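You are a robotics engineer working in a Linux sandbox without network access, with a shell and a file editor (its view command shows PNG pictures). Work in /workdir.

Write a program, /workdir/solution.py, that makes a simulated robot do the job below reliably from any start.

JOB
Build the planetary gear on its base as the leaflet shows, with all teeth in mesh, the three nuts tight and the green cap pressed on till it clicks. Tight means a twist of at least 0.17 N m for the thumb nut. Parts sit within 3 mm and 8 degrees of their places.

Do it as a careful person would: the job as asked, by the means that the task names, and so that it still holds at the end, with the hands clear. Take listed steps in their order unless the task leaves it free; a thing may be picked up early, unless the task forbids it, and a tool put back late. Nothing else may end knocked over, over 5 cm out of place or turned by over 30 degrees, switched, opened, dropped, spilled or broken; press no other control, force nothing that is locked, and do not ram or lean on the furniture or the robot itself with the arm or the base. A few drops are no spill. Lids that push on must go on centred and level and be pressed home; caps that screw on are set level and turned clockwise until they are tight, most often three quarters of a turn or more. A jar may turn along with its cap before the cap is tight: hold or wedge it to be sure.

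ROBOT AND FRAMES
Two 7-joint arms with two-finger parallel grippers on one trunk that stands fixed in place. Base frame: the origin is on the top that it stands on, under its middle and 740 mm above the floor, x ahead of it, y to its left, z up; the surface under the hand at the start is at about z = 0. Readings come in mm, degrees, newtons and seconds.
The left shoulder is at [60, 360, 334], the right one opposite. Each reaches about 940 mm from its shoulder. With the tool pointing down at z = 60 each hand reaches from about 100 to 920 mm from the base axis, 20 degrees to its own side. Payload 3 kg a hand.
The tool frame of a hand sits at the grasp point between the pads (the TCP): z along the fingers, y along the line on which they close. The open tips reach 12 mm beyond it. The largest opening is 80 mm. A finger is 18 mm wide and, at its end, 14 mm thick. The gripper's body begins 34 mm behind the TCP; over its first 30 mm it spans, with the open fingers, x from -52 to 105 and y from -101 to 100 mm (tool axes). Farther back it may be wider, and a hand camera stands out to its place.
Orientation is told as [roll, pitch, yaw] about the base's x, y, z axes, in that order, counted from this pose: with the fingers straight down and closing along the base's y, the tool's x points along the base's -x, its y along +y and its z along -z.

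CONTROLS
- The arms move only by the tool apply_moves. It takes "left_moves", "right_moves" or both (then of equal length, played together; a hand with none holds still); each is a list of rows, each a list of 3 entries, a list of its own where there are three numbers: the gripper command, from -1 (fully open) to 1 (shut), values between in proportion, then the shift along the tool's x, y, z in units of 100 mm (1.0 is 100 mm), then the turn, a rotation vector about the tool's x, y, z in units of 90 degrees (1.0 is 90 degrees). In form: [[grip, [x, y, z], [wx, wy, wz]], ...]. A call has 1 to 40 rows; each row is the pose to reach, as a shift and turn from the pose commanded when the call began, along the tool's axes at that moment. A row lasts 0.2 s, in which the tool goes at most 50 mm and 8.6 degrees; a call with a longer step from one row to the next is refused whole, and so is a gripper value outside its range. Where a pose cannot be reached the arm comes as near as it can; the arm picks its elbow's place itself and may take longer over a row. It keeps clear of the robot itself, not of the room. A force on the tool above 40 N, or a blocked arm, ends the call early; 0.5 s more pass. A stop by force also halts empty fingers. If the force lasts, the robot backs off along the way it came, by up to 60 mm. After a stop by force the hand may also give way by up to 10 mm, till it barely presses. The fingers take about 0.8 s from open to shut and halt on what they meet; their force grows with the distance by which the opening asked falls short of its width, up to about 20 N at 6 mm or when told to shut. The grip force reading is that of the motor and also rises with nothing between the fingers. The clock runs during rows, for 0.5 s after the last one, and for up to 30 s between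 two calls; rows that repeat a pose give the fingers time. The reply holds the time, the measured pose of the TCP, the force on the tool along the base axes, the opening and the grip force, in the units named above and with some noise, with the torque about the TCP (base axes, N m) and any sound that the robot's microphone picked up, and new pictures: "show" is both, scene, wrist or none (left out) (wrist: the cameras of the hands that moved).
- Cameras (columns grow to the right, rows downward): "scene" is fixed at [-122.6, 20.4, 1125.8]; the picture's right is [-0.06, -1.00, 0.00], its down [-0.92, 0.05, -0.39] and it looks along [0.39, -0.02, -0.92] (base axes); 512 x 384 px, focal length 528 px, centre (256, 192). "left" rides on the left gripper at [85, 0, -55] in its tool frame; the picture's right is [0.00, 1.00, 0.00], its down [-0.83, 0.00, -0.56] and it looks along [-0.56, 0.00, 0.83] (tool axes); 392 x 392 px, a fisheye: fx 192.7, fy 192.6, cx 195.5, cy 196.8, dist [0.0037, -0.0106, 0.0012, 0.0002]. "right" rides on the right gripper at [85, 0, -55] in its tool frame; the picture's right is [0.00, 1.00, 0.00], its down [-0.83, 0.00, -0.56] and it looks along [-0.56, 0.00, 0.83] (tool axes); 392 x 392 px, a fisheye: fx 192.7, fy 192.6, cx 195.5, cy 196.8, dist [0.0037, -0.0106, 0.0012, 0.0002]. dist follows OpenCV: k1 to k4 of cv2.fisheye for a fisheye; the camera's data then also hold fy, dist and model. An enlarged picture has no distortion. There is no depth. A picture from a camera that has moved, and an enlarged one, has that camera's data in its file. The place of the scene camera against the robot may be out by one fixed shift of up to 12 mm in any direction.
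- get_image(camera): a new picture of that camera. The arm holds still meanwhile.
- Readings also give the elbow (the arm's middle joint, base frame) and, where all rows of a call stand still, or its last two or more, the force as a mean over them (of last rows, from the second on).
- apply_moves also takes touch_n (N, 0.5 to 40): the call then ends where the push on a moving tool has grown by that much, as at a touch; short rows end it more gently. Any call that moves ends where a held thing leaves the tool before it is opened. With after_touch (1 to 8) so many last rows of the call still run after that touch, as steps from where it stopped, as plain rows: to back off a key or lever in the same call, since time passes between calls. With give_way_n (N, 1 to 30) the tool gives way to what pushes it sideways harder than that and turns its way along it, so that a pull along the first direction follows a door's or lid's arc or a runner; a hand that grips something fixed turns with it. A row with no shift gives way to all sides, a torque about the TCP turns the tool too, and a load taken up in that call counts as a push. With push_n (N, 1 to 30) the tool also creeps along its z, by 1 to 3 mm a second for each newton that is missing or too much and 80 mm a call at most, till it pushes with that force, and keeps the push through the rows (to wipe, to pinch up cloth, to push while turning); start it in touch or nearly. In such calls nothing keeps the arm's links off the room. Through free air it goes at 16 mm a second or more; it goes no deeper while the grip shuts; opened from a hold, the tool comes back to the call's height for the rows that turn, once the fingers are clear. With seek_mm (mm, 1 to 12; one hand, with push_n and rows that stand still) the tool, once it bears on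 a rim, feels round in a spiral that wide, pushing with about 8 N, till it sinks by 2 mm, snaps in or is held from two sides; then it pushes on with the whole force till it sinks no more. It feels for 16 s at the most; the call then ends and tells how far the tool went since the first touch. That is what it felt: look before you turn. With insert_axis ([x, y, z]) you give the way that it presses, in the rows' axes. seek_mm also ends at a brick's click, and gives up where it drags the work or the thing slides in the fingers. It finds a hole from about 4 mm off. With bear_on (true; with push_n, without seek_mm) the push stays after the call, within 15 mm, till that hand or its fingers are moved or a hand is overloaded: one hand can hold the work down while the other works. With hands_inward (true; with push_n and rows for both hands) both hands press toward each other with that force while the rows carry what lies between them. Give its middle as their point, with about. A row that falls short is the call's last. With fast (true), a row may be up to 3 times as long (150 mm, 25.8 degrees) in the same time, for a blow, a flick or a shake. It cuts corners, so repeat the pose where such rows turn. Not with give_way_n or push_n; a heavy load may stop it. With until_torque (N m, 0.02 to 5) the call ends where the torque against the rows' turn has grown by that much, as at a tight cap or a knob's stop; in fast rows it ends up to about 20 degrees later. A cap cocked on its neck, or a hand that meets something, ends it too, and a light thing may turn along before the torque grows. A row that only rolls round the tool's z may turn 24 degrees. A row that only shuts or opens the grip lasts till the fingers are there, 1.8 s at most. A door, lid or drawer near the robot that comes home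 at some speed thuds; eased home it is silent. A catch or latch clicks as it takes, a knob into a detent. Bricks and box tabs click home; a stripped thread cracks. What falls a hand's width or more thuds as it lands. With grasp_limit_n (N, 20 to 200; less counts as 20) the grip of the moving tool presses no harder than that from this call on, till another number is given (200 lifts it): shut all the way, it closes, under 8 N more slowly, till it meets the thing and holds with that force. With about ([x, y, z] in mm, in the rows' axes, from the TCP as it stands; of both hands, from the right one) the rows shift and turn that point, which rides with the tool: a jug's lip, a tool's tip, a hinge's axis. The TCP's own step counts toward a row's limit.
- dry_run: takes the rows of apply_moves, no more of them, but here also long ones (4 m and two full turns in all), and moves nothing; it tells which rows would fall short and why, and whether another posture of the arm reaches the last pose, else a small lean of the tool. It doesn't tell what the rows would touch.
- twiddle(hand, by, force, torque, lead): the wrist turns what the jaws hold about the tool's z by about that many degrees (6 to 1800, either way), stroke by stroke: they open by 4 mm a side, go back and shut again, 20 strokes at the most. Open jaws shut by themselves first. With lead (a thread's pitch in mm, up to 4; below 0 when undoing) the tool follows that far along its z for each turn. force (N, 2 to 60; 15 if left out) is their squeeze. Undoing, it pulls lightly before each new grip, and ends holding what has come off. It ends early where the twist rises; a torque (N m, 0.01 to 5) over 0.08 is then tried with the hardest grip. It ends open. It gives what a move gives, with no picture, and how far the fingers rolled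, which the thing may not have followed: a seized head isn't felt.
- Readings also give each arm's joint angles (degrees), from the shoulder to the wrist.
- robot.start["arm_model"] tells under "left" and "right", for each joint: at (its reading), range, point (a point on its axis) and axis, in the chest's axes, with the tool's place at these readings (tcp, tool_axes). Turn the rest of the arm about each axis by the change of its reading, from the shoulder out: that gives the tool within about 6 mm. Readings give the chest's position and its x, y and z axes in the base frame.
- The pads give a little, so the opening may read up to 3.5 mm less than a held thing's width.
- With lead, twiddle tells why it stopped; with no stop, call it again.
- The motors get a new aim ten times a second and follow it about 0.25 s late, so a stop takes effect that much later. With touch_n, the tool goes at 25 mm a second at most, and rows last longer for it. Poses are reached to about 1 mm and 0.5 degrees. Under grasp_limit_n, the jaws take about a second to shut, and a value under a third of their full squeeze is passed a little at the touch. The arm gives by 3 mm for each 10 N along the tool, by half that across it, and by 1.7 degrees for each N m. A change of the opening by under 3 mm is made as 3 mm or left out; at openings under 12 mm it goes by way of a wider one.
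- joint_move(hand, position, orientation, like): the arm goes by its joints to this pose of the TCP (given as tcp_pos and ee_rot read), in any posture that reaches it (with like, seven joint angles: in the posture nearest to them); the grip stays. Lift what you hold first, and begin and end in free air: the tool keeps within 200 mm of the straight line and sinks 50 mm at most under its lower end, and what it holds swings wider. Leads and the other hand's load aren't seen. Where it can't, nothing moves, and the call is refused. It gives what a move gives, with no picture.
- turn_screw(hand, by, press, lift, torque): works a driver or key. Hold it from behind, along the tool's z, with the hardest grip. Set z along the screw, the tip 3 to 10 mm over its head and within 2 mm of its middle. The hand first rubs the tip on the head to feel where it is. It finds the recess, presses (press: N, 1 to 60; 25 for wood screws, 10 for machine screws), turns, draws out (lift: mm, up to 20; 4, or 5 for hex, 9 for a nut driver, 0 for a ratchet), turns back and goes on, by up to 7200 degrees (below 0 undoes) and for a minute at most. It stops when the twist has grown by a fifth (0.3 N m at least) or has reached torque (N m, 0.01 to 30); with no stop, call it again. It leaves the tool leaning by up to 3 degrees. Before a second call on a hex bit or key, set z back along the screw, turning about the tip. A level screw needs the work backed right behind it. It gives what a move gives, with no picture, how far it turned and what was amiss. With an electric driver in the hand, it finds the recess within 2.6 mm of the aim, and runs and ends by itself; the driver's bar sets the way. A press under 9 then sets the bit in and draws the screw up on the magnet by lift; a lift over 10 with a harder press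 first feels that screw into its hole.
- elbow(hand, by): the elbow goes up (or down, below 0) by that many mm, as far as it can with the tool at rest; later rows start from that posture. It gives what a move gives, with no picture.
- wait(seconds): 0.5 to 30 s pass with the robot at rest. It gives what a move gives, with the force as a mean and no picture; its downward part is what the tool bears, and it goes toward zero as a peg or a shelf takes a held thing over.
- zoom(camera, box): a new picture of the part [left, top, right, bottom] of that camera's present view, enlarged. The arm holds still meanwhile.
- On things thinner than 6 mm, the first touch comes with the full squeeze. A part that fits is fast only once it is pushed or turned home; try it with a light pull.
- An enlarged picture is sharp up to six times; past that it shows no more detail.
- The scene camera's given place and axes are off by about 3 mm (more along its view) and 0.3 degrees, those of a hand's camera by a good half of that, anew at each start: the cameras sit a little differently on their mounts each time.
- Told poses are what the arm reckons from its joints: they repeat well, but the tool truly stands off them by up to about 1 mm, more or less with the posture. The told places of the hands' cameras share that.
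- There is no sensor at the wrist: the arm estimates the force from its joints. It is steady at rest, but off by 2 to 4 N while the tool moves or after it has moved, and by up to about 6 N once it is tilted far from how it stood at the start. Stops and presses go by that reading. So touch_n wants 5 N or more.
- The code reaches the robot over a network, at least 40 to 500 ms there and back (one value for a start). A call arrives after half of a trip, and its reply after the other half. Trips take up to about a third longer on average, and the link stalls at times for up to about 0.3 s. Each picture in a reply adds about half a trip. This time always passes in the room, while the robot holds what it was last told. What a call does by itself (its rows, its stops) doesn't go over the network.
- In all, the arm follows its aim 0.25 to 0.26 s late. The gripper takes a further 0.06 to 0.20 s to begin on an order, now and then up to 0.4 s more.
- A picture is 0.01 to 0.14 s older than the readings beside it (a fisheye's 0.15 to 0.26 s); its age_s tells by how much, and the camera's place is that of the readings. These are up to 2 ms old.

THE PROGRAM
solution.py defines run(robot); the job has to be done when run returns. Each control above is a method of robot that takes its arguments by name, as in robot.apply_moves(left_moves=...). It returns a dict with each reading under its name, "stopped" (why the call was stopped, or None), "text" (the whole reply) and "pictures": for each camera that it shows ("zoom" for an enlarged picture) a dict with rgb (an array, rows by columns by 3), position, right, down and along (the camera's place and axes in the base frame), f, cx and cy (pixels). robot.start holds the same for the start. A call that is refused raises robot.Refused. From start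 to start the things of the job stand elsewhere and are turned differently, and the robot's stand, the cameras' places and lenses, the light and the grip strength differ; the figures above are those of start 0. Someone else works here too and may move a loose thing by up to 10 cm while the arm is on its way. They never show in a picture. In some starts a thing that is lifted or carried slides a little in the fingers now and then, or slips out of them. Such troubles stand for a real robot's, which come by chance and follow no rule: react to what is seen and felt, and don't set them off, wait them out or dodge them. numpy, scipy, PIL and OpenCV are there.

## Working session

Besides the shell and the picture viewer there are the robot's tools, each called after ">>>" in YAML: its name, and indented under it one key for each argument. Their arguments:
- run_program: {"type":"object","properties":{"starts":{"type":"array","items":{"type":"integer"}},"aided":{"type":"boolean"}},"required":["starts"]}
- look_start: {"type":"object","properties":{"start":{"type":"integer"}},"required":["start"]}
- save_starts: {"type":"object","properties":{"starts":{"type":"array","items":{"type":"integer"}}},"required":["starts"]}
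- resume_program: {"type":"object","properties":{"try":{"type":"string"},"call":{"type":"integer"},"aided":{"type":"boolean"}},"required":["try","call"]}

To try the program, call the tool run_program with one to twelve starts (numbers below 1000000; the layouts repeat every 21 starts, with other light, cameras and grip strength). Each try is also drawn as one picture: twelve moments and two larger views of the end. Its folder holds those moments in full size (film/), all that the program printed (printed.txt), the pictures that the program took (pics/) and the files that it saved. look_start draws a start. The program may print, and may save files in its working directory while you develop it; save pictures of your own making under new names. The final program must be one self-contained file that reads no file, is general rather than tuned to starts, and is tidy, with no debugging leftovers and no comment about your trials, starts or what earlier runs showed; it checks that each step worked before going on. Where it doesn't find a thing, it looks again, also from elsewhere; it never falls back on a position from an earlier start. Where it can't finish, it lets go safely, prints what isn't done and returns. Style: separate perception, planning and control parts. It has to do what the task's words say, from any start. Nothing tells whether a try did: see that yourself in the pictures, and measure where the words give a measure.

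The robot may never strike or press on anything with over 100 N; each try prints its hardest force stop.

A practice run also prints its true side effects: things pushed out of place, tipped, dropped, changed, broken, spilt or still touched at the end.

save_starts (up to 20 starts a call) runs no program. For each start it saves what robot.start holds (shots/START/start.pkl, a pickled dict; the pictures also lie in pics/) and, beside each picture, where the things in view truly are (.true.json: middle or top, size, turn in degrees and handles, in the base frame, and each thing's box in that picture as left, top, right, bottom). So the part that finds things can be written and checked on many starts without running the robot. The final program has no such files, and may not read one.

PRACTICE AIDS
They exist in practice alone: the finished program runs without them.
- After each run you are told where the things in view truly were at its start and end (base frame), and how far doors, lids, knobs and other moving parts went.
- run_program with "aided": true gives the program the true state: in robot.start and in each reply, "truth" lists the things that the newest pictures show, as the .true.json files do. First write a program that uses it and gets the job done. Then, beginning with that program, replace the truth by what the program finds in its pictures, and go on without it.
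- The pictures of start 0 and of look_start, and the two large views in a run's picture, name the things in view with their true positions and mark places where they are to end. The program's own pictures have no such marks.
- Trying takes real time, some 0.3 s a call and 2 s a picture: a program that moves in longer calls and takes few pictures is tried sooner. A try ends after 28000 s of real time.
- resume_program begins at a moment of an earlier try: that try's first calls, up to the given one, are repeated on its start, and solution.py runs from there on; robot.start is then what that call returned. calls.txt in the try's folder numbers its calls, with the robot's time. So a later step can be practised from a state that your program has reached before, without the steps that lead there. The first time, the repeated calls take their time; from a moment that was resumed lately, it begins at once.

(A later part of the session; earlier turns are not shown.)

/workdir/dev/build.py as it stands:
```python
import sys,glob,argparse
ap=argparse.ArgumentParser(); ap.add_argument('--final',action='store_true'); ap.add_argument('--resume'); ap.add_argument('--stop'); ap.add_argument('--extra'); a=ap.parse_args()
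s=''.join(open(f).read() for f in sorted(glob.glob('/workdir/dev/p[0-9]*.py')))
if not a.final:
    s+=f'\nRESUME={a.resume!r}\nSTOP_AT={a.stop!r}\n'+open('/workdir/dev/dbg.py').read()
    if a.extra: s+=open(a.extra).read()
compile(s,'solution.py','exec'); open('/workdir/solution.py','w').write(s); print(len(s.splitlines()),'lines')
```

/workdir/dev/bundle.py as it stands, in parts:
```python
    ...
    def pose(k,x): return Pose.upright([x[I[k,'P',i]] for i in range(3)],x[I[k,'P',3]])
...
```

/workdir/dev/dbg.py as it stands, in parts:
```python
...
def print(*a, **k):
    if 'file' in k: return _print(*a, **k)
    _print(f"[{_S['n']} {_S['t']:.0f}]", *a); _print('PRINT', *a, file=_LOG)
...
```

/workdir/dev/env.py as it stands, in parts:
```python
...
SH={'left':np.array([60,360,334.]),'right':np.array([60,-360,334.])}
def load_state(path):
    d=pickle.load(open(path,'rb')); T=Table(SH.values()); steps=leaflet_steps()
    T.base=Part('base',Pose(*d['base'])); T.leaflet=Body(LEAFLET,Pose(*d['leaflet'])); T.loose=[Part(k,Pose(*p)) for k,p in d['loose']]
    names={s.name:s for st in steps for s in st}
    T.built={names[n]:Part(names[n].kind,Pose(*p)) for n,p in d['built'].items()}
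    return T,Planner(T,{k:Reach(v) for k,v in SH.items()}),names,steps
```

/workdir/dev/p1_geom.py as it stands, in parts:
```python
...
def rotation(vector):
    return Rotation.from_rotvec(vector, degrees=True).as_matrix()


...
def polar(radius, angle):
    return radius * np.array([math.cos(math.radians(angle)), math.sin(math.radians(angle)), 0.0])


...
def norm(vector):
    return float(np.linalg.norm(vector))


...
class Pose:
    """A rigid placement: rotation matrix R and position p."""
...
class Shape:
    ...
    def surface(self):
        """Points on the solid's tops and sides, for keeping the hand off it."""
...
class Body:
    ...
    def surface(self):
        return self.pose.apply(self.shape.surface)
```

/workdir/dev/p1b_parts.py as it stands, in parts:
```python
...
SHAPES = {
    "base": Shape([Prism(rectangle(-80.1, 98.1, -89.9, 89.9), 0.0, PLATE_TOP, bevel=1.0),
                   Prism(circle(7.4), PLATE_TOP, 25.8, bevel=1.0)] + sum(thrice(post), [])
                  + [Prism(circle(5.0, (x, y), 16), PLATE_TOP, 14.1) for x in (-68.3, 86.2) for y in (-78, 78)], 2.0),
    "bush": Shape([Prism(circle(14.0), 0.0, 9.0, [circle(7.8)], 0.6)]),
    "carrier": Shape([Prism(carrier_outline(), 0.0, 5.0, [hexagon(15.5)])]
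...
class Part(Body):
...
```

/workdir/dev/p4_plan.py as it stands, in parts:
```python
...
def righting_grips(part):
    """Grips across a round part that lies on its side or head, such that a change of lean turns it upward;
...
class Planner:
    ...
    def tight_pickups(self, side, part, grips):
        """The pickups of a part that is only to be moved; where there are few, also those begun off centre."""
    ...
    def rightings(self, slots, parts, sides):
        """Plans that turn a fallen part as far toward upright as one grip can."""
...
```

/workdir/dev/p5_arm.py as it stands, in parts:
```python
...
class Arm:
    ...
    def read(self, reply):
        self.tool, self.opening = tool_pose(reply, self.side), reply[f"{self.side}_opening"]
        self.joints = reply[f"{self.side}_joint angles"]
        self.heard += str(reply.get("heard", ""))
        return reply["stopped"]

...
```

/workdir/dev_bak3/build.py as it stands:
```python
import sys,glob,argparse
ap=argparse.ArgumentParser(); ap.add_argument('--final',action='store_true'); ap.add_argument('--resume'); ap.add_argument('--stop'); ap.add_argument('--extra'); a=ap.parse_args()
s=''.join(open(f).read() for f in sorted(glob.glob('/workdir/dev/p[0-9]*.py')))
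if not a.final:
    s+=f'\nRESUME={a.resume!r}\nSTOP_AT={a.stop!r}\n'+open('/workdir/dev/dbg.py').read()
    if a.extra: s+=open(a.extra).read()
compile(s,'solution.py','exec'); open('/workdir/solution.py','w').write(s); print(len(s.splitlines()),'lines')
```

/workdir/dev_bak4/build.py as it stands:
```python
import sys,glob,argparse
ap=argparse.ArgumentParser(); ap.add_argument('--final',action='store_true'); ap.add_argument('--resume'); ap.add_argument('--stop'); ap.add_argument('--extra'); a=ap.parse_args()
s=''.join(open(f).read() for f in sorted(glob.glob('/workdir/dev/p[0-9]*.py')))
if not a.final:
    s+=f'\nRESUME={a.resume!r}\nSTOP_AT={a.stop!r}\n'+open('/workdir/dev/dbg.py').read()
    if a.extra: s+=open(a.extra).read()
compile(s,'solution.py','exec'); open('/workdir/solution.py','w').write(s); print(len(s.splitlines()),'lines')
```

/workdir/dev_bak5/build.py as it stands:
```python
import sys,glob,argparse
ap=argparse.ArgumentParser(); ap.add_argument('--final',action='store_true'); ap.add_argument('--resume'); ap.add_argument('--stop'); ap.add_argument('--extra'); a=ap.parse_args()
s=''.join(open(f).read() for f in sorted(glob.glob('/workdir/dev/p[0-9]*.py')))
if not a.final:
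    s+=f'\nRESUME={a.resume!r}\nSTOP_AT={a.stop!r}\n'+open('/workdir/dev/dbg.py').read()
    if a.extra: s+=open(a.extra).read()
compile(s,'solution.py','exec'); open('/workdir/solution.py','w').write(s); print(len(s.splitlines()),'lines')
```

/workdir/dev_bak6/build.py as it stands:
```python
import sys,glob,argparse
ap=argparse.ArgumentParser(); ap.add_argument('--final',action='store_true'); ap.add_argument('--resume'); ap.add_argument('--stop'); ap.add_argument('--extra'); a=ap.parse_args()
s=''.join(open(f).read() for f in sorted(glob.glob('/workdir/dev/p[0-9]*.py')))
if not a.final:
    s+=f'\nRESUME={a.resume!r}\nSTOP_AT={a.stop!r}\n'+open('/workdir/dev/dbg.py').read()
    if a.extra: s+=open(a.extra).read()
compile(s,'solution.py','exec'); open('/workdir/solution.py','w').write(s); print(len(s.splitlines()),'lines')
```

```bash
cd /workdir/dev; cat p1_geom.py p2_view.py
```

```text
# =============================================================================
# Geometry
# =============================================================================

UPRIGHT = np.array([0.0, 0.0, 1.0])


def rotation(vector):
    return Rotation.from_rotvec(vector, degrees=True).as_matrix()


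def about_z(angle):
    return rotation([0.0, 0.0, angle])


def polar(radius, angle):
    return radius * np.array([math.cos(math.radians(angle)), math.sin(math.radians(angle)), 0.0])


def bearing(vector):
    return math.degrees(math.atan2(vector[1], vector[0]))


def wrap(angle, period=360.0):
    return (angle + period / 2) % period - period / 2


def norm(vector):
    return float(np.linalg.norm(vector))


def thinned(rows, most):
    return rows[np.unique(np.linspace(0, len(rows) - 1, most).astype(int))] if len(rows) else rows


class Pose:
    """A rigid placement: rotation matrix R and position p."""

    def __init__(self, R, p):
        self.R, self.p = np.array(R, float), np.array(p, float)

    @staticmethod
    def upright(p, yaw=0.0):
        return Pose(about_z(yaw), p)

    def __matmul__(self, other):
        return Pose(self.R @ other.R, self.R @ other.p + self.p)

    def inverse(self):
        return Pose(self.R.T, -self.R.T @ self.p)

    def apply(self, points):
        return np.asarray(points, float) @ self.R.T + self.p

    def toward(self, other, share):
        """The pose that share of the way to the other."""
        turn = Rotation.from_matrix(other.R @ self.R.T).as_rotvec(degrees=True)
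        return Pose(rotation(turn * share) @ self.R, self.p + (other.p - self.p) * share)

    def apart(self, other):
        """Distance and angle to the other pose."""
        return norm(other.p - self.p), math.degrees(Rotation.from_matrix(other.R @ self.R.T).magnitude())

    def shifted(self, shift):
        return Pose(self.R, self.p + shift)

    def raised(self, height):
        return self.shifted([0.0, 0.0, height])

    def turned(self, angle, centre=None):
        """Turned about the vertical through centre (default: its own position)."""
        centre = self.p if centre is None else centre
        return Pose(about_z(angle) @ self.R, centre + about_z(angle) @ (self.p - centre))

    @property
    def yaw(self):
        return math.degrees(math.atan2(self.R[1, 0] - self.R[0, 1], self.R[0, 0] + self.R[1, 1]))

    @property
    def tilt(self):
        return math.degrees(math.acos(np.clip(self.R[2, 2], -1, 1)))


def circle(radius, centre=(0.0, 0.0), count=None):
    count = count or 4 * max(6, round(radius * 1.1))
    angles = np.arange(count) * 2 * np.pi / count
    return np.stack([np.cos(angles), np.sin(angles)], 1) * radius + np.asarray(centre)[:2]


def repeated(points, count):
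    """The points, then their copies turned about the origin."""
    return np.vstack([np.asarray(points, float) @ about_z(360 * k / count)[:2, :2].T for k in range(count)])


def hexagon(across_flats):
    return repeated([[across_flats / 2, across_flats / math.sqrt(12)]], 6)


def rectangle(x0, x1, y0, y1):
    return np.array([[x0, y0], [x1, y0], [x1, y1], [x0, y1]], float)


def toothed(flank, count):
    """Gear outline with a tooth on the x axis; flank lists (radius, half width) from root to tip."""
    return repeated([(r, -w) for r, w in flank] + [(r, w) for r, w in flank[::-1]], count)


class Prism:
    """Upright prism from z0 to z1 with bevelled rims; the outline and the holes run counter-clockwise."""

    CELL = 0.2

    def __init__(self, outline, z0, z1, holes=(), bevel=0.0, seen=True):
        self.loops = [outline] + [hole[::-1] for hole in holes]
        self.z0, self.z1, self.bevel, self.seen = z0, z1, bevel, seen
        self.corner = outline.min(0) - 2 * self.CELL
        self.mask = np.zeros(np.ceil(np.ptp(outline, axis=0) / self.CELL).astype(int)[::-1] + 5, np.uint8)
        cv2.fillPoly(self.mask, [np.round((loop - self.corner) / self.CELL * 16).astype(np.int32)
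                                 for loop in self.loops], 1, shift=4)
        self.middle = (outline.min(0) + outline.max(0)) / 2
        self.reach = np.linalg.norm(outline - self.middle, axis=1).max()

    def covers(self, xy):
        cell = np.round((xy - self.corner) / self.CELL).astype(int)
        rows, columns = self.mask.shape
        return self.mask[np.clip(cell[..., 1], 0, rows - 1), np.clip(cell[..., 0], 0, columns - 1)] > 0

    def contains(self, points):
        return self.covers(points[:, :2]) & (points[:, 2] > self.z0) & (points[:, 2] < self.z1)

    def hides(self, points, eye):
        """Which of the points this prism hides from the eye."""
        rays = eye - points
        rise = np.where(np.abs(rays[:, 2]) < 1e-6, 1e-6, rays[:, 2])
        ends = np.sort(np.clip((np.array([[self.z0], [self.z1]]) - points[:, 2]) / rise, 0, 1), axis=0)
        first, last = (points[:, :2] + rays[:, :2] * end[:, None] for end in ends)
        lengths = np.linalg.norm(last - first, axis=1)
        near = (ends[1] > ends[0]) & (np.linalg.norm((first + last) / 2 - self.middle, axis=1)
                                      < self.reach + lengths / 2)
        hidden = np.zeros(len(points), bool)
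        if near.any():
            steps = np.linspace(0, 1, int(np.clip(lengths[near].max() / 0.8, 3, 60)))[:, None, None]
            hidden[near] = self.covers(first[near] + (last - first)[near] * steps).any(0)
        return hidden


class Shape:
    """A solid made of prisms, with sample points along its edges."""

    GAP = 0.45

    def __init__(self, prisms, spacing=1.5):
        self.prisms, self.spacing = prisms, spacing
        rims = [self._rim(prism, loop, top) for prism in prisms if prism.seen
                for loop in prism.loops for top in (True, False)]
        self.rims = np.concatenate(rims, axis=1) if rims else np.zeros((5, 0, 3))
        self.radius = max(np.linalg.norm(prism.loops[0], axis=1).max() for prism in prisms)
        self.height = max(prism.z1 for prism in prisms)

    def contains(self, points):
        return np.any([prism.contains(points) for prism in self.prisms], axis=0)

    def covers(self, xy):
        return np.any([prism.covers(xy) for prism in self.prisms], axis=0)

    @cached_property
    def surface(self):
        """Points on the solid's tops and sides, for keeping the hand off it."""
        points = []
        for prism in self.prisms:
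            step = min(max(4.0, prism.reach / 12), 12.0)
            span = np.arange(-prism.reach, prism.reach, step)
            top = np.stack(np.meshgrid(span, span), -1).reshape(-1, 2) + prism.middle
            rim = np.vstack([np.linspace(a, b, math.ceil(norm(b - a) / step), endpoint=False)
                             for loop in prism.loops for a, b in zip(loop, np.roll(loop, -1, axis=0))])
            heights = np.linspace(prism.z0, prism.z1, 2 + int((prism.z1 - prism.z0) / 20))
            layers = [(top[prism.covers(top)], prism.z1)] + [(rim, z) for z in heights]
            points += [np.c_[xy, np.full(len(xy), z)] for xy, z in layers]
        return np.vstack(points)

    @cached_property
    def core(self):
        """Some points inside the solid."""
        span = np.linspace(-self.radius, self.radius, 21)
        points = np.array(list(itertools.product(np.arange(1.0, self.height, 2.0), span, span)))[:, ::-1]
        return thinned(points[self.contains(points)], 40)

    def _rim(self, prism, loop, top):
        """Along one level edge: points, tangents, probes (points just outside), and the bevel's
        depth along the normals of the wall and of the flat."""
        sides = np.roll(loop, -1, axis=0) - loop
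        lengths = np.linalg.norm(sides, axis=1)
        counts = np.maximum(np.round(lengths / self.spacing), 1).astype(int)
        side = np.repeat(np.arange(len(loop)), counts)
        along = np.concatenate([(np.arange(n) + 0.5) / n for n in counts])[:, None]
        points = np.c_[loop[side] + sides[side] * along, np.full(len(side), prism.z1 if top else prism.z0)]
        tangents = np.c_[sides[side] / lengths[side, None], np.zeros(len(side))]
        wall, flat = np.cross(tangents, UPRIGHT), np.tile(UPRIGHT if top else -UPRIGHT, (len(side), 1))
        beside, across, beyond = (self.contains(points + self.GAP * step) for step in (wall - flat, wall + flat, flat - wall))
        real = ~beside & (across == beyond) & ~(across & top)
        bevel = prism.bevel * ~across[:, None]
        return np.array([points, tangents, points + self.GAP * (wall + UPRIGHT), bevel * wall, bevel * flat])[:, real]

    def _rims_from(self, eye):
        """A bevelled rim shows as the bevel's outer edge; where it faces the eye it is vague, and counts less."""
        points, tangents, probes, wall, flat = self.rims
        sees_wall, sees_flat, sees_bevel = (((eye - points) * normal).sum(1) > 0 for normal in (wall, flat, wall + flat))
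        vague = sees_wall & sees_flat
        share = np.where(vague, 0.5, sees_flat == sees_bevel)[:, None]
        rims = np.array([points - share * flat - (1 - share) * wall, tangents, probes])
        return rims[:, ~vague | (np.arange(len(vague)) % 4 == 0)]

    def edges(self, eye):
        """The rims, and the upright edges that are outlines as seen from the eye."""
        found = [self._rims_from(eye)]
        for prism in self.prisms:
            for loop in prism.loops if prism.seen and prism.z1 - prism.z0 > 2 * self.spacing else ():
                sides = np.roll(loop, -1, axis=0) - loop
                normals = sides[:, ::-1] * [1, -1] / np.linalg.norm(sides, axis=1)[:, None]
                facing = ((eye[:2] - loop) * normals).sum(1) > 0
                before = np.roll(normals, 1, axis=0)
                turning = (facing != np.roll(facing, 1)) & ((before * sides).sum(1) < 0)
                outward = (normals + before)[turning]
                outward *= self.GAP / np.linalg.norm(outward, axis=1)[:, None]
                heights = np.arange(prism.z0 + self.spacing, prism.z1 - self.spacing / 2, self.spacing)
                points = np.c_[np.tile(loop[turning], (len(heights), 1)), np.repeat(heights, turning.sum())]
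                probes = points + np.c_[np.tile(outward, (len(heights), 1)), np.zeros(len(points))]
                upright = np.array([points, np.tile([0.0, 0.0, 1.0], (len(points), 1)), probes])
                found.append(upright[:, ~self.contains(probes)])
        return np.concatenate(found, axis=1)


class Body:
    """A shape at a pose."""

    def __init__(self, shape, pose):
        self.shape, self.pose = shape, pose

    def hides(self, points, eye):
        inverse = self.pose.inverse()
        points, eye = inverse.apply(points), inverse.apply(eye)
        hidden = np.zeros(len(points), bool)
        for prism in self.shape.prisms:
            hidden |= prism.hides(points, eye)
        return hidden

    @property
    def surface(self):
        return self.pose.apply(self.shape.surface)


# =============================================================================
# Perception: pictures and model fitting
# =============================================================================

def sample(image, pixels, *layers):
    """The image at the pixels; of a stack of images, the given layers."""
    rows, columns = (np.clip((pixels[..., 1 - axis] + 0.5).astype(int), 0, image.shape[axis - 2] - 1) for axis in (0, 1))
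    return image[(*layers, rows, columns)]


def widened(image, radius):
    return cv2.dilate(image, cv2.getStructuringElement(cv2.MORPH_ELLIPSE, (2 * round(radius) + 1,) * 2))


class View:
    """A picture with its camera: pose (columns: right, down, along), lens, and the bodies right in front of it."""

    BINS = 12
    FISHEYE_RIM = 1.05
    OPPONENTS = np.array([[0.33, 0.33, 0.33], [0.7, -0.7, 0.0], [0.35, 0.35, -0.7]], np.float32)

    def __init__(self, picture, pose, blockers=()):
        self.rgb, self.pose, self.blockers = picture["rgb"], pose, list(blockers)
        self.focal = np.array([picture["f"], picture.get("fy", picture["f"])])
        self.centre = np.array([picture["cx"], picture["cy"]]) - 0.5
        self.distortion = picture["dist"] if picture.get("model") == "fisheye" else None
        self.valid = np.ones(self.rgb.shape[:2], bool)
        if self.distortion is not None:
            rows, columns = np.indices(self.valid.shape)
            self.valid = np.hypot(columns - self.centre[0], rows - self.centre[1]) < self.FISHEYE_RIM * self.focal[0]

    def project(self, points):
        local = (np.asarray(points, float) - self.pose.p) @ self.pose.R
        if self.distortion is None:
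            return self.centre + self.focal * local[..., :2] / np.maximum(local[..., 2:], 1e-3)
        radius = np.maximum(np.linalg.norm(local[..., :2], axis=-1, keepdims=True), 1e-9)
        angle = np.arctan2(radius, local[..., 2:])
        bent = angle * (1 + sum(k * angle ** (2 * n + 2) for n, k in enumerate(self.distortion)))
        return self.centre + self.focal * local[..., :2] * bent / radius

    def shows(self, pixels, margin=3):
        size = np.array(self.rgb.shape[1::-1])
        return ((pixels >= margin) & (pixels <= size - 1 - margin)).all(-1) & sample(self.valid, pixels)

    def scale(self, point):
        """Pixels per mm around a point."""
        pixels = self.project(point + np.vstack([np.zeros(3), np.eye(3)]))
        return norm(pixels[1:] - pixels[0]) / math.sqrt(2)

    @cached_property
    def gradients(self):
        image = cv2.GaussianBlur(np.sqrt(self.rgb.astype(np.float32) + 25) @ self.OPPONENTS.T, (0, 0), 0.9)
        return [cv2.Scharr(image, cv2.CV_32F, *order, scale=25 / 32) for order in ((1, 0), (0, 1))]

    @cached_property
    def faint(self):
        """Edge strength that just stands out from the picture's grain."""
        gx, gy = self.gradients
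        strength = np.sqrt((gx ** 2 + gy ** 2).sum(-1))
        return 1.0 + 2.5 * float(np.percentile(strength[self.valid], 30))

    def edge_maps(self, slack, weights=None):
        """For each direction, how surely such an edge lies within slack pixels (0 to 1)."""
        gx, gy = self.gradients
        total = (gx ** 2 + gy ** 2).sum(-1) + 1e-6
        maps = []
        for angle, weight in zip(np.arange(self.BINS) * np.pi / self.BINS, weights or [1] * self.BINS):
            across = ((gx * math.cos(angle) + gy * math.sin(angle)) ** 2).sum(-1)
            strength = np.sqrt(across) * (across / total) ** 3
            sure = weight * strength / (strength + 2 * self.faint)
            if slack > 0.7:
                sure = (sure + widened(sure, slack)) / 2
            maps.append(np.pad((sure * self.valid)[1:-1, 1:-1], 1))
        return np.array(maps)

    def edge_strength(self, pixels, normals):
        """Strength of the picture's edges across the normals, at pixels (rows) x (columns) x 2."""
        grid = pixels.astype(np.float32)
        gx, gy = (cv2.remap(g, grid[..., 0], grid[..., 1], cv2.INTER_CUBIC) for g in self.gradients)
        across = ((gx * normals[:, None, :1] + gy * normals[:, None, 1:]) ** 2).sum(-1)
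        return np.sqrt(across) * across / ((gx ** 2 + gy ** 2).sum(-1) + 1e-6)

    def bins(self, normals):
        """Which of the edge maps holds edges with these normals."""
        return np.round(np.arctan2(normals[:, 1], normals[:, 0]) / np.pi * self.BINS).astype(int) % self.BINS

    def trace(self, points, tangents):
        """Pixels of edge points, and the edges' normals in the picture."""
        pixels = self.project(points)
        along = self.project(points + 0.1 * tangents) - pixels
        return pixels, along[:, ::-1] * [1, -1] / np.maximum(np.linalg.norm(along, axis=1), 1e-9)[:, None]


def visible_edges(view, body, others=(), everywhere=False):
    """Points and tangents, in the body's frame, of the edges that the view shows (or would, were it wider)."""
    eye = view.pose.p
    points, tangents, probes = body.shape.edges(body.pose.inverse().apply(eye))
    probes = body.pose.apply(probes)
    rays = (probes - eye) / np.linalg.norm(probes - eye, axis=1)[:, None]
    seen = np.abs((rays * (tangents @ body.pose.R.T)).sum(1)) < 0.993
    if not everywhere:
        seen &= view.shows(view.project(probes))
    for blocker in [body, *view.blockers] + [other for other in others if other is not body]:
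        seen[seen] = ~blocker.hides(probes[seen], eye)
    return points[seen], tangents[seen]


def edge_offsets(view, pixels, normals, reach):
    """For each pixel, the offset along its normal to the likeliest edge, and that edge's strength."""
    offsets = np.arange(-math.ceil(2 * reach) - 1, math.ceil(2 * reach) + 2) / 2
    strength = view.edge_strength(pixels[:, None] + normals[:, None] * offsets[:, None], normals)
    before, middle, after = strength[:, :-2], strength[:, 1:-1], strength[:, 2:]
    merit = np.sqrt(middle) * ((middle >= before) & (middle > after)) * np.exp(-(offsets[1:-1] / reach) ** 2)
    best = np.arange(len(pixels)), merit.argmax(1)
    fraction = (before - after)[best] / np.minimum(2 * (before - 2 * middle + after)[best], -1e-6)
    return offsets[1:-1][best[1]] + np.clip(fraction, -0.5, 0.5) / 2, middle[best] * (merit[best] > 0)


def search(view, bodies, others, shifts, turns, slack, points=500, everywhere=False):
    """Moves the bodies together by that turn (about the first one) and shift at which their edges
    fall best on the picture's. slack (mm) is how far an edge may be off. Returns the score, 0 to 1."""
    starts = [body.pose for body in bodies]
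    centre = starts[0].p
    maps = view.edge_maps(slack * view.scale(centre))
    best = (0.0, starts)
    for turn in turns:
        poses = [Pose(turn @ start.R, centre + turn @ (start.p - centre)) for start in starts]
        for body, pose in zip(bodies, poses):
            body.pose = pose
        edges = [visible_edges(view, body, list(bodies) + list(others), everywhere) for body in bodies]
        spots = np.vstack([pose.apply(p) for pose, (p, _) in zip(poses, edges)])
        tangents = np.vstack([t @ pose.R.T for pose, (_, t) in zip(poses, edges)])
        if len(spots) < 12:
            continue
        every = slice(None, None, 1 + len(spots) // points)
        pixels, normals = view.trace(spots[every], tangents[every])
        slopes = np.stack([view.project(spots[every] + step) - pixels for step in np.eye(3)], 1)
        scores = sum(sample(maps[direction], pixel + shifts @ slope)
                     for direction, pixel, slope in zip(view.bins(normals), pixels, slopes)) / len(pixels)
        if scores.max() > best[0]:
            best = (float(scores.max()), [pose.shifted(shifts[scores.argmax()]) for pose in poses])
    for body, pose in zip(bodies, best[1]):
        body.pose = pose
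    return best[0]


def grid(step, *spans):
    """Shifts on a grid; each span is a vector, covered in both directions."""
    axes = [np.outer(np.linspace(-1, 1, 2 * math.ceil(norm(span) / step) + 1), span) for span in spans]
    return np.array([sum(parts) for parts in itertools.product(*axes)])


def turns_about(axis, span, step):
    return [rotation(np.asarray(axis) * angle) for angle in np.arange(-span, span + step / 2, step)]


class Freedom:
    """A small motion that some bodies may have made together, away from where they are expected.
    spread: standard deviations of the shifts along and the turns about the frame's axes."""

    def __init__(self, bodies, spread, frame):
        self.bodies, self.frame = bodies, frame
        self.spread = np.maximum(np.array(spread, float), 1e-3)
        self.amount = np.zeros(6)

    def slopes(self, points):
        """Motion of the points for each unit of the six amounts."""
        axes = self.frame.R.T[:, None]
        return np.concatenate([np.broadcast_to(axes, (3, len(points), 3)),
                               np.cross(axes, points - self.frame.p) * np.pi / 180])

    def advance(self, step):
        self.amount += step
        motion = self.frame @ Pose(rotation(step[3:]), step[:3]) @ self.frame.inverse()
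        for body in self.bodies:
            body.pose = motion @ body.pose
        self.frame = self.frame.shifted(self.frame.R @ step[:3])


def refine(views, freedoms, others=(), reaches=(1.6, 1.2, 0.9, 0.7, 0.5, 0.5, 0.5)):
    """Fits the bodies of the freedoms to the pictures' edges, looking within reaches (mm) of them.
    Returns, for each body, the share of its visible edges that the pictures bear out."""
    bodies = list({id(body): body for freedom in freedoms for body in freedom.bodies}.values())
    prior = np.concatenate([freedom.spread ** -2 for freedom in freedoms])
    for stage, reach in enumerate(reaches):
        if stage % 3 == 0:
            edges = [(view, body, *visible_edges(view, body, bodies + list(others))) for view in views for body in bodies]
        matrix = np.diag(prior)
        pull = -prior * np.concatenate([freedom.amount for freedom in freedoms])
        borne_out = {body: [] for body in bodies}
        for view, body, points, tangents in edges:
            if len(points) < 8:
                continue
            points = body.pose.apply(points)
            pixels, normals = view.trace(points, tangents @ body.pose.R.T)
            scale = view.scale(points.mean(0))
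            window = max(reach * scale, 1.0 + reach)
            offsets, strength = edge_offsets(view, pixels, normals, window)
            noise = max(0.3, 0.1 * scale) * math.sqrt(max(1.0, len(points) / 80))
            weights = (np.clip(strength / view.faint - 0.5, 0, 3) / 3
                       / (1 + (offsets / (0.6 * window)) ** 2) ** 2 / noise ** 2)
            gain = np.stack([((view.project(points + 0.1 * step) - pixels) * normals).sum(1) * 10
                             for step in np.eye(3)], 1)
            slopes = np.concatenate([(freedom.slopes(points) * gain).sum(-1) * (body in freedom.bodies)
                                     for freedom in freedoms])
            matrix += slopes * weights @ slopes.T
            pull += slopes @ (weights * offsets)
            borne_out[body] += list((strength > view.faint) & (np.abs(offsets) < max(0.9, 0.4 * scale)))
        for freedom, step in zip(freedoms, np.linalg.solve(matrix, pull).reshape(-1, 6)):
            freedom.advance(step)
    return {body: float(np.mean(shown or [0.0])) for body, shown in borne_out.items()}
```

```bash
cd /workdir/dev; for f in /tmp/m1.txt /tmp/m2.txt; do tail -n 25 $f | cut -c1-220; done
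```

```text
== layout 12
The gear is built.
   sim 1128s calls 435 cpu 16 worst (1.0, 'relay ring', array([383., 531.,  32.])) ['relay ring', 'relay planet', 'relay planet', 'relay sun', 'relay nut']
== layout 14
== layout 5
Trouble: the right arm was stopped: the held thing left the tool.
Trouble: the right arm was stopped: the held thing left the tool.
Trouble: no planet is within reach.
Trouble: no planet is within reach.
Trouble: no planet is within reach.
Trouble: no planet is within reach.
Not done: stopped because no planet is within reach; not built in: planet 1b, planet 1c, sun 1, carrier 2, ring 2, planet 2a, planet 2b, planet 2c, sun 2, bridge, nut a, nut b, nut c, wheel, cap.
   sim 302s calls 113 cpu 11 worst (3.5, 'carrier 1', array([286.,   6.,  60.])) ['relay planet', 'relay planet']
== layout 8
Trouble: the right arm was stopped: the held thing left the tool.
Trouble: the left arm was stopped: the held thing left the tool.
The gear is built.
   sim 1186s calls 455 cpu 17 worst (3.5, 'carrier 1', array([285., -95.,  60.])) ['relay ring', 'relay planet', 'relay planet', 'relay cap']
```

```bash
cd /workdir/dev; timeout 100 python3 mock.py 5 -v --slip 0.15 --tumble 0.5 2>&1 | tail -n 22 | cut -c1-200; cat /tmp/m1.txt | cut -c1-200
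```

```text
    bush left cost 6.2 lean 0.0 part tilt 0 -> 0 [485. 257.  14.] [295. -10.  28.]
    carrier 1 left cost 3.7 lean 0.0 part tilt 0 -> 0 [394. 217.  23.] [286.   6.  46.]
    ring 1 right cost 9.6 lean 0 part tilt 0 -> 0 [232. 143.  27.] [349.  15.  41.]
    planet 1a left cost 8.0 lean 0.0 part tilt 0 -> 0 [342. 348.  24.] [313.  21.  53.]
    relay planet right cost 7.0 lean 28 part tilt 0 -> 0 [ 302. -350.   27.] [ 340. -530.   27.]
    SLIP planet [ 332. -415.   55.]
    landed planet [ 332. -415.   13.] tilt 141
Trouble: the right arm was stopped: the held thing left the tool.
    hunt planet 70.0 2 [array([ 294., -369.,  215.]), array([ 375., -458.,  215.])]
    hunt planet 6.0 2 [array([ 290., -406.,  215.]), array([ 356., -507.,  215.])]
    relay planet right cost 52.3 lean -24 part tilt 141 -> 60 [ 331. -412.   25.] [ 510. -417.   25.]
    SLIP planet [ 364. -421.   52.]
    landed planet [ 364. -421.   13.] tilt 141
Trouble: the right arm was stopped: the held thing left the tool.
    hunt planet 70.0 2 [array([ 290., -406.,  215.]), array([ 356., -507.,  215.])]
    hunt planet 6.0 2 [array([ 288., -428.,  215.]), array([ 378., -509.,  215.])]
Trouble: no planet is within reach.
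Trouble: no planet is within reach.
Trouble: no planet is within reach.
Trouble: no planet is within reach.
Not done: stopped because no planet is within reach; not built in: planet 1b, planet 1c, sun 1, carrier 2, ring 2, planet 2a, planet 2b, planet 2c, sun 2, bridge, nut a, nut b, nut c, wheel, cap.
   sim 302s calls 113 cpu 12 worst (3.5, 'carrier 1', array([286.,   6.,  60.])) ['relay planet', 'relay planet']
== layout 12
The gear is built.
   sim 1128s calls 435 cpu 16 worst (1.0, 'relay ring', array([383., 531.,  32.])) ['relay ring', 'relay planet', 'relay planet', 'relay sun', 'relay nut']
== layout 14
The gear is built.
   sim 1143s calls 441 cpu 29 worst (3.5, 'carrier 1', array([286., -26.,  60.])) ['relay planet', 'relay planet', 'relay planet', 'relay planet', 'relay nut']
== layout 3
```

```bash
cd /workdir/dev; cat > /tmp/t_s.py <<'EOF'
exec(open('/workdir/dev/env.py').read())
T,P,names,steps=load_state('/workdir/runs/024_start89/S0057.pkl')
print([(p.kind,p.pose.p.round()) for p in T.loose if norm(p.pose.p-[364,-421,0])<170])
T.loose=[p for p in T.loose if norm(p.pose.p-[302,-350,0])>20]
for h in range(0,360,30):
    R=rotation(polar(141,h)); ly=SHAPES['planet'].surface@R.T
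    part=Part('planet',Pose(R,np.array([364,-421,0])-[*ly.mean(0)[:2],ly[:,2].min()])); T.loose.append(part)
    gr=righting_grips(part)
    print(h,[len(P.tight_pickups(s,part,gr)) for s in SH],len(P.rightings([names['planet 1b']],[part],SH)))
    T.loose.pop()
EOF
python3 /tmp/t_s.py
```

```text
[('bridge', array([ 449., -346.,    0.])), ('planet', array([ 222., -389.,    0.])), ('planet', array([ 302., -349.,    0.])), ('sun', array([ 417., -470.,    0.]))]
0 [0, 0] 0
30 [0, 7] 18
60 [0, 12] 18
90 [0, 8] 18
120 [0, 9] 18
150 [0, 10] 18
180 [0, 11] 18
210 [0, 5] 15
240 [0, 14] 18
270 [0, 10] 18
300 [0, 9] 18
330 [0, 10] 18
```

```bash
cd /workdir/dev; python3 build.py --final; cp -r /workdir/dev /workdir/dev_bak7; cd ..; grep -n -i -E "open\(|pickle|truth|debug|RESUME|STOP_AT" solution.py | head; awk 'length>125' solution.py | wc -l; cat /tmp/m1.txt | tail -n 3 | cut -c1-200
```

```text
2137 lines
1
== layout 3
The gear is built.
   sim 1164s calls 453 cpu 28 worst (1.7, 'relay bush', array([571., 232.,  52.])) ['relay bush', 'relay planet', 'relay planet', 'relay planet', 'relay planet', 'relay planet']
```

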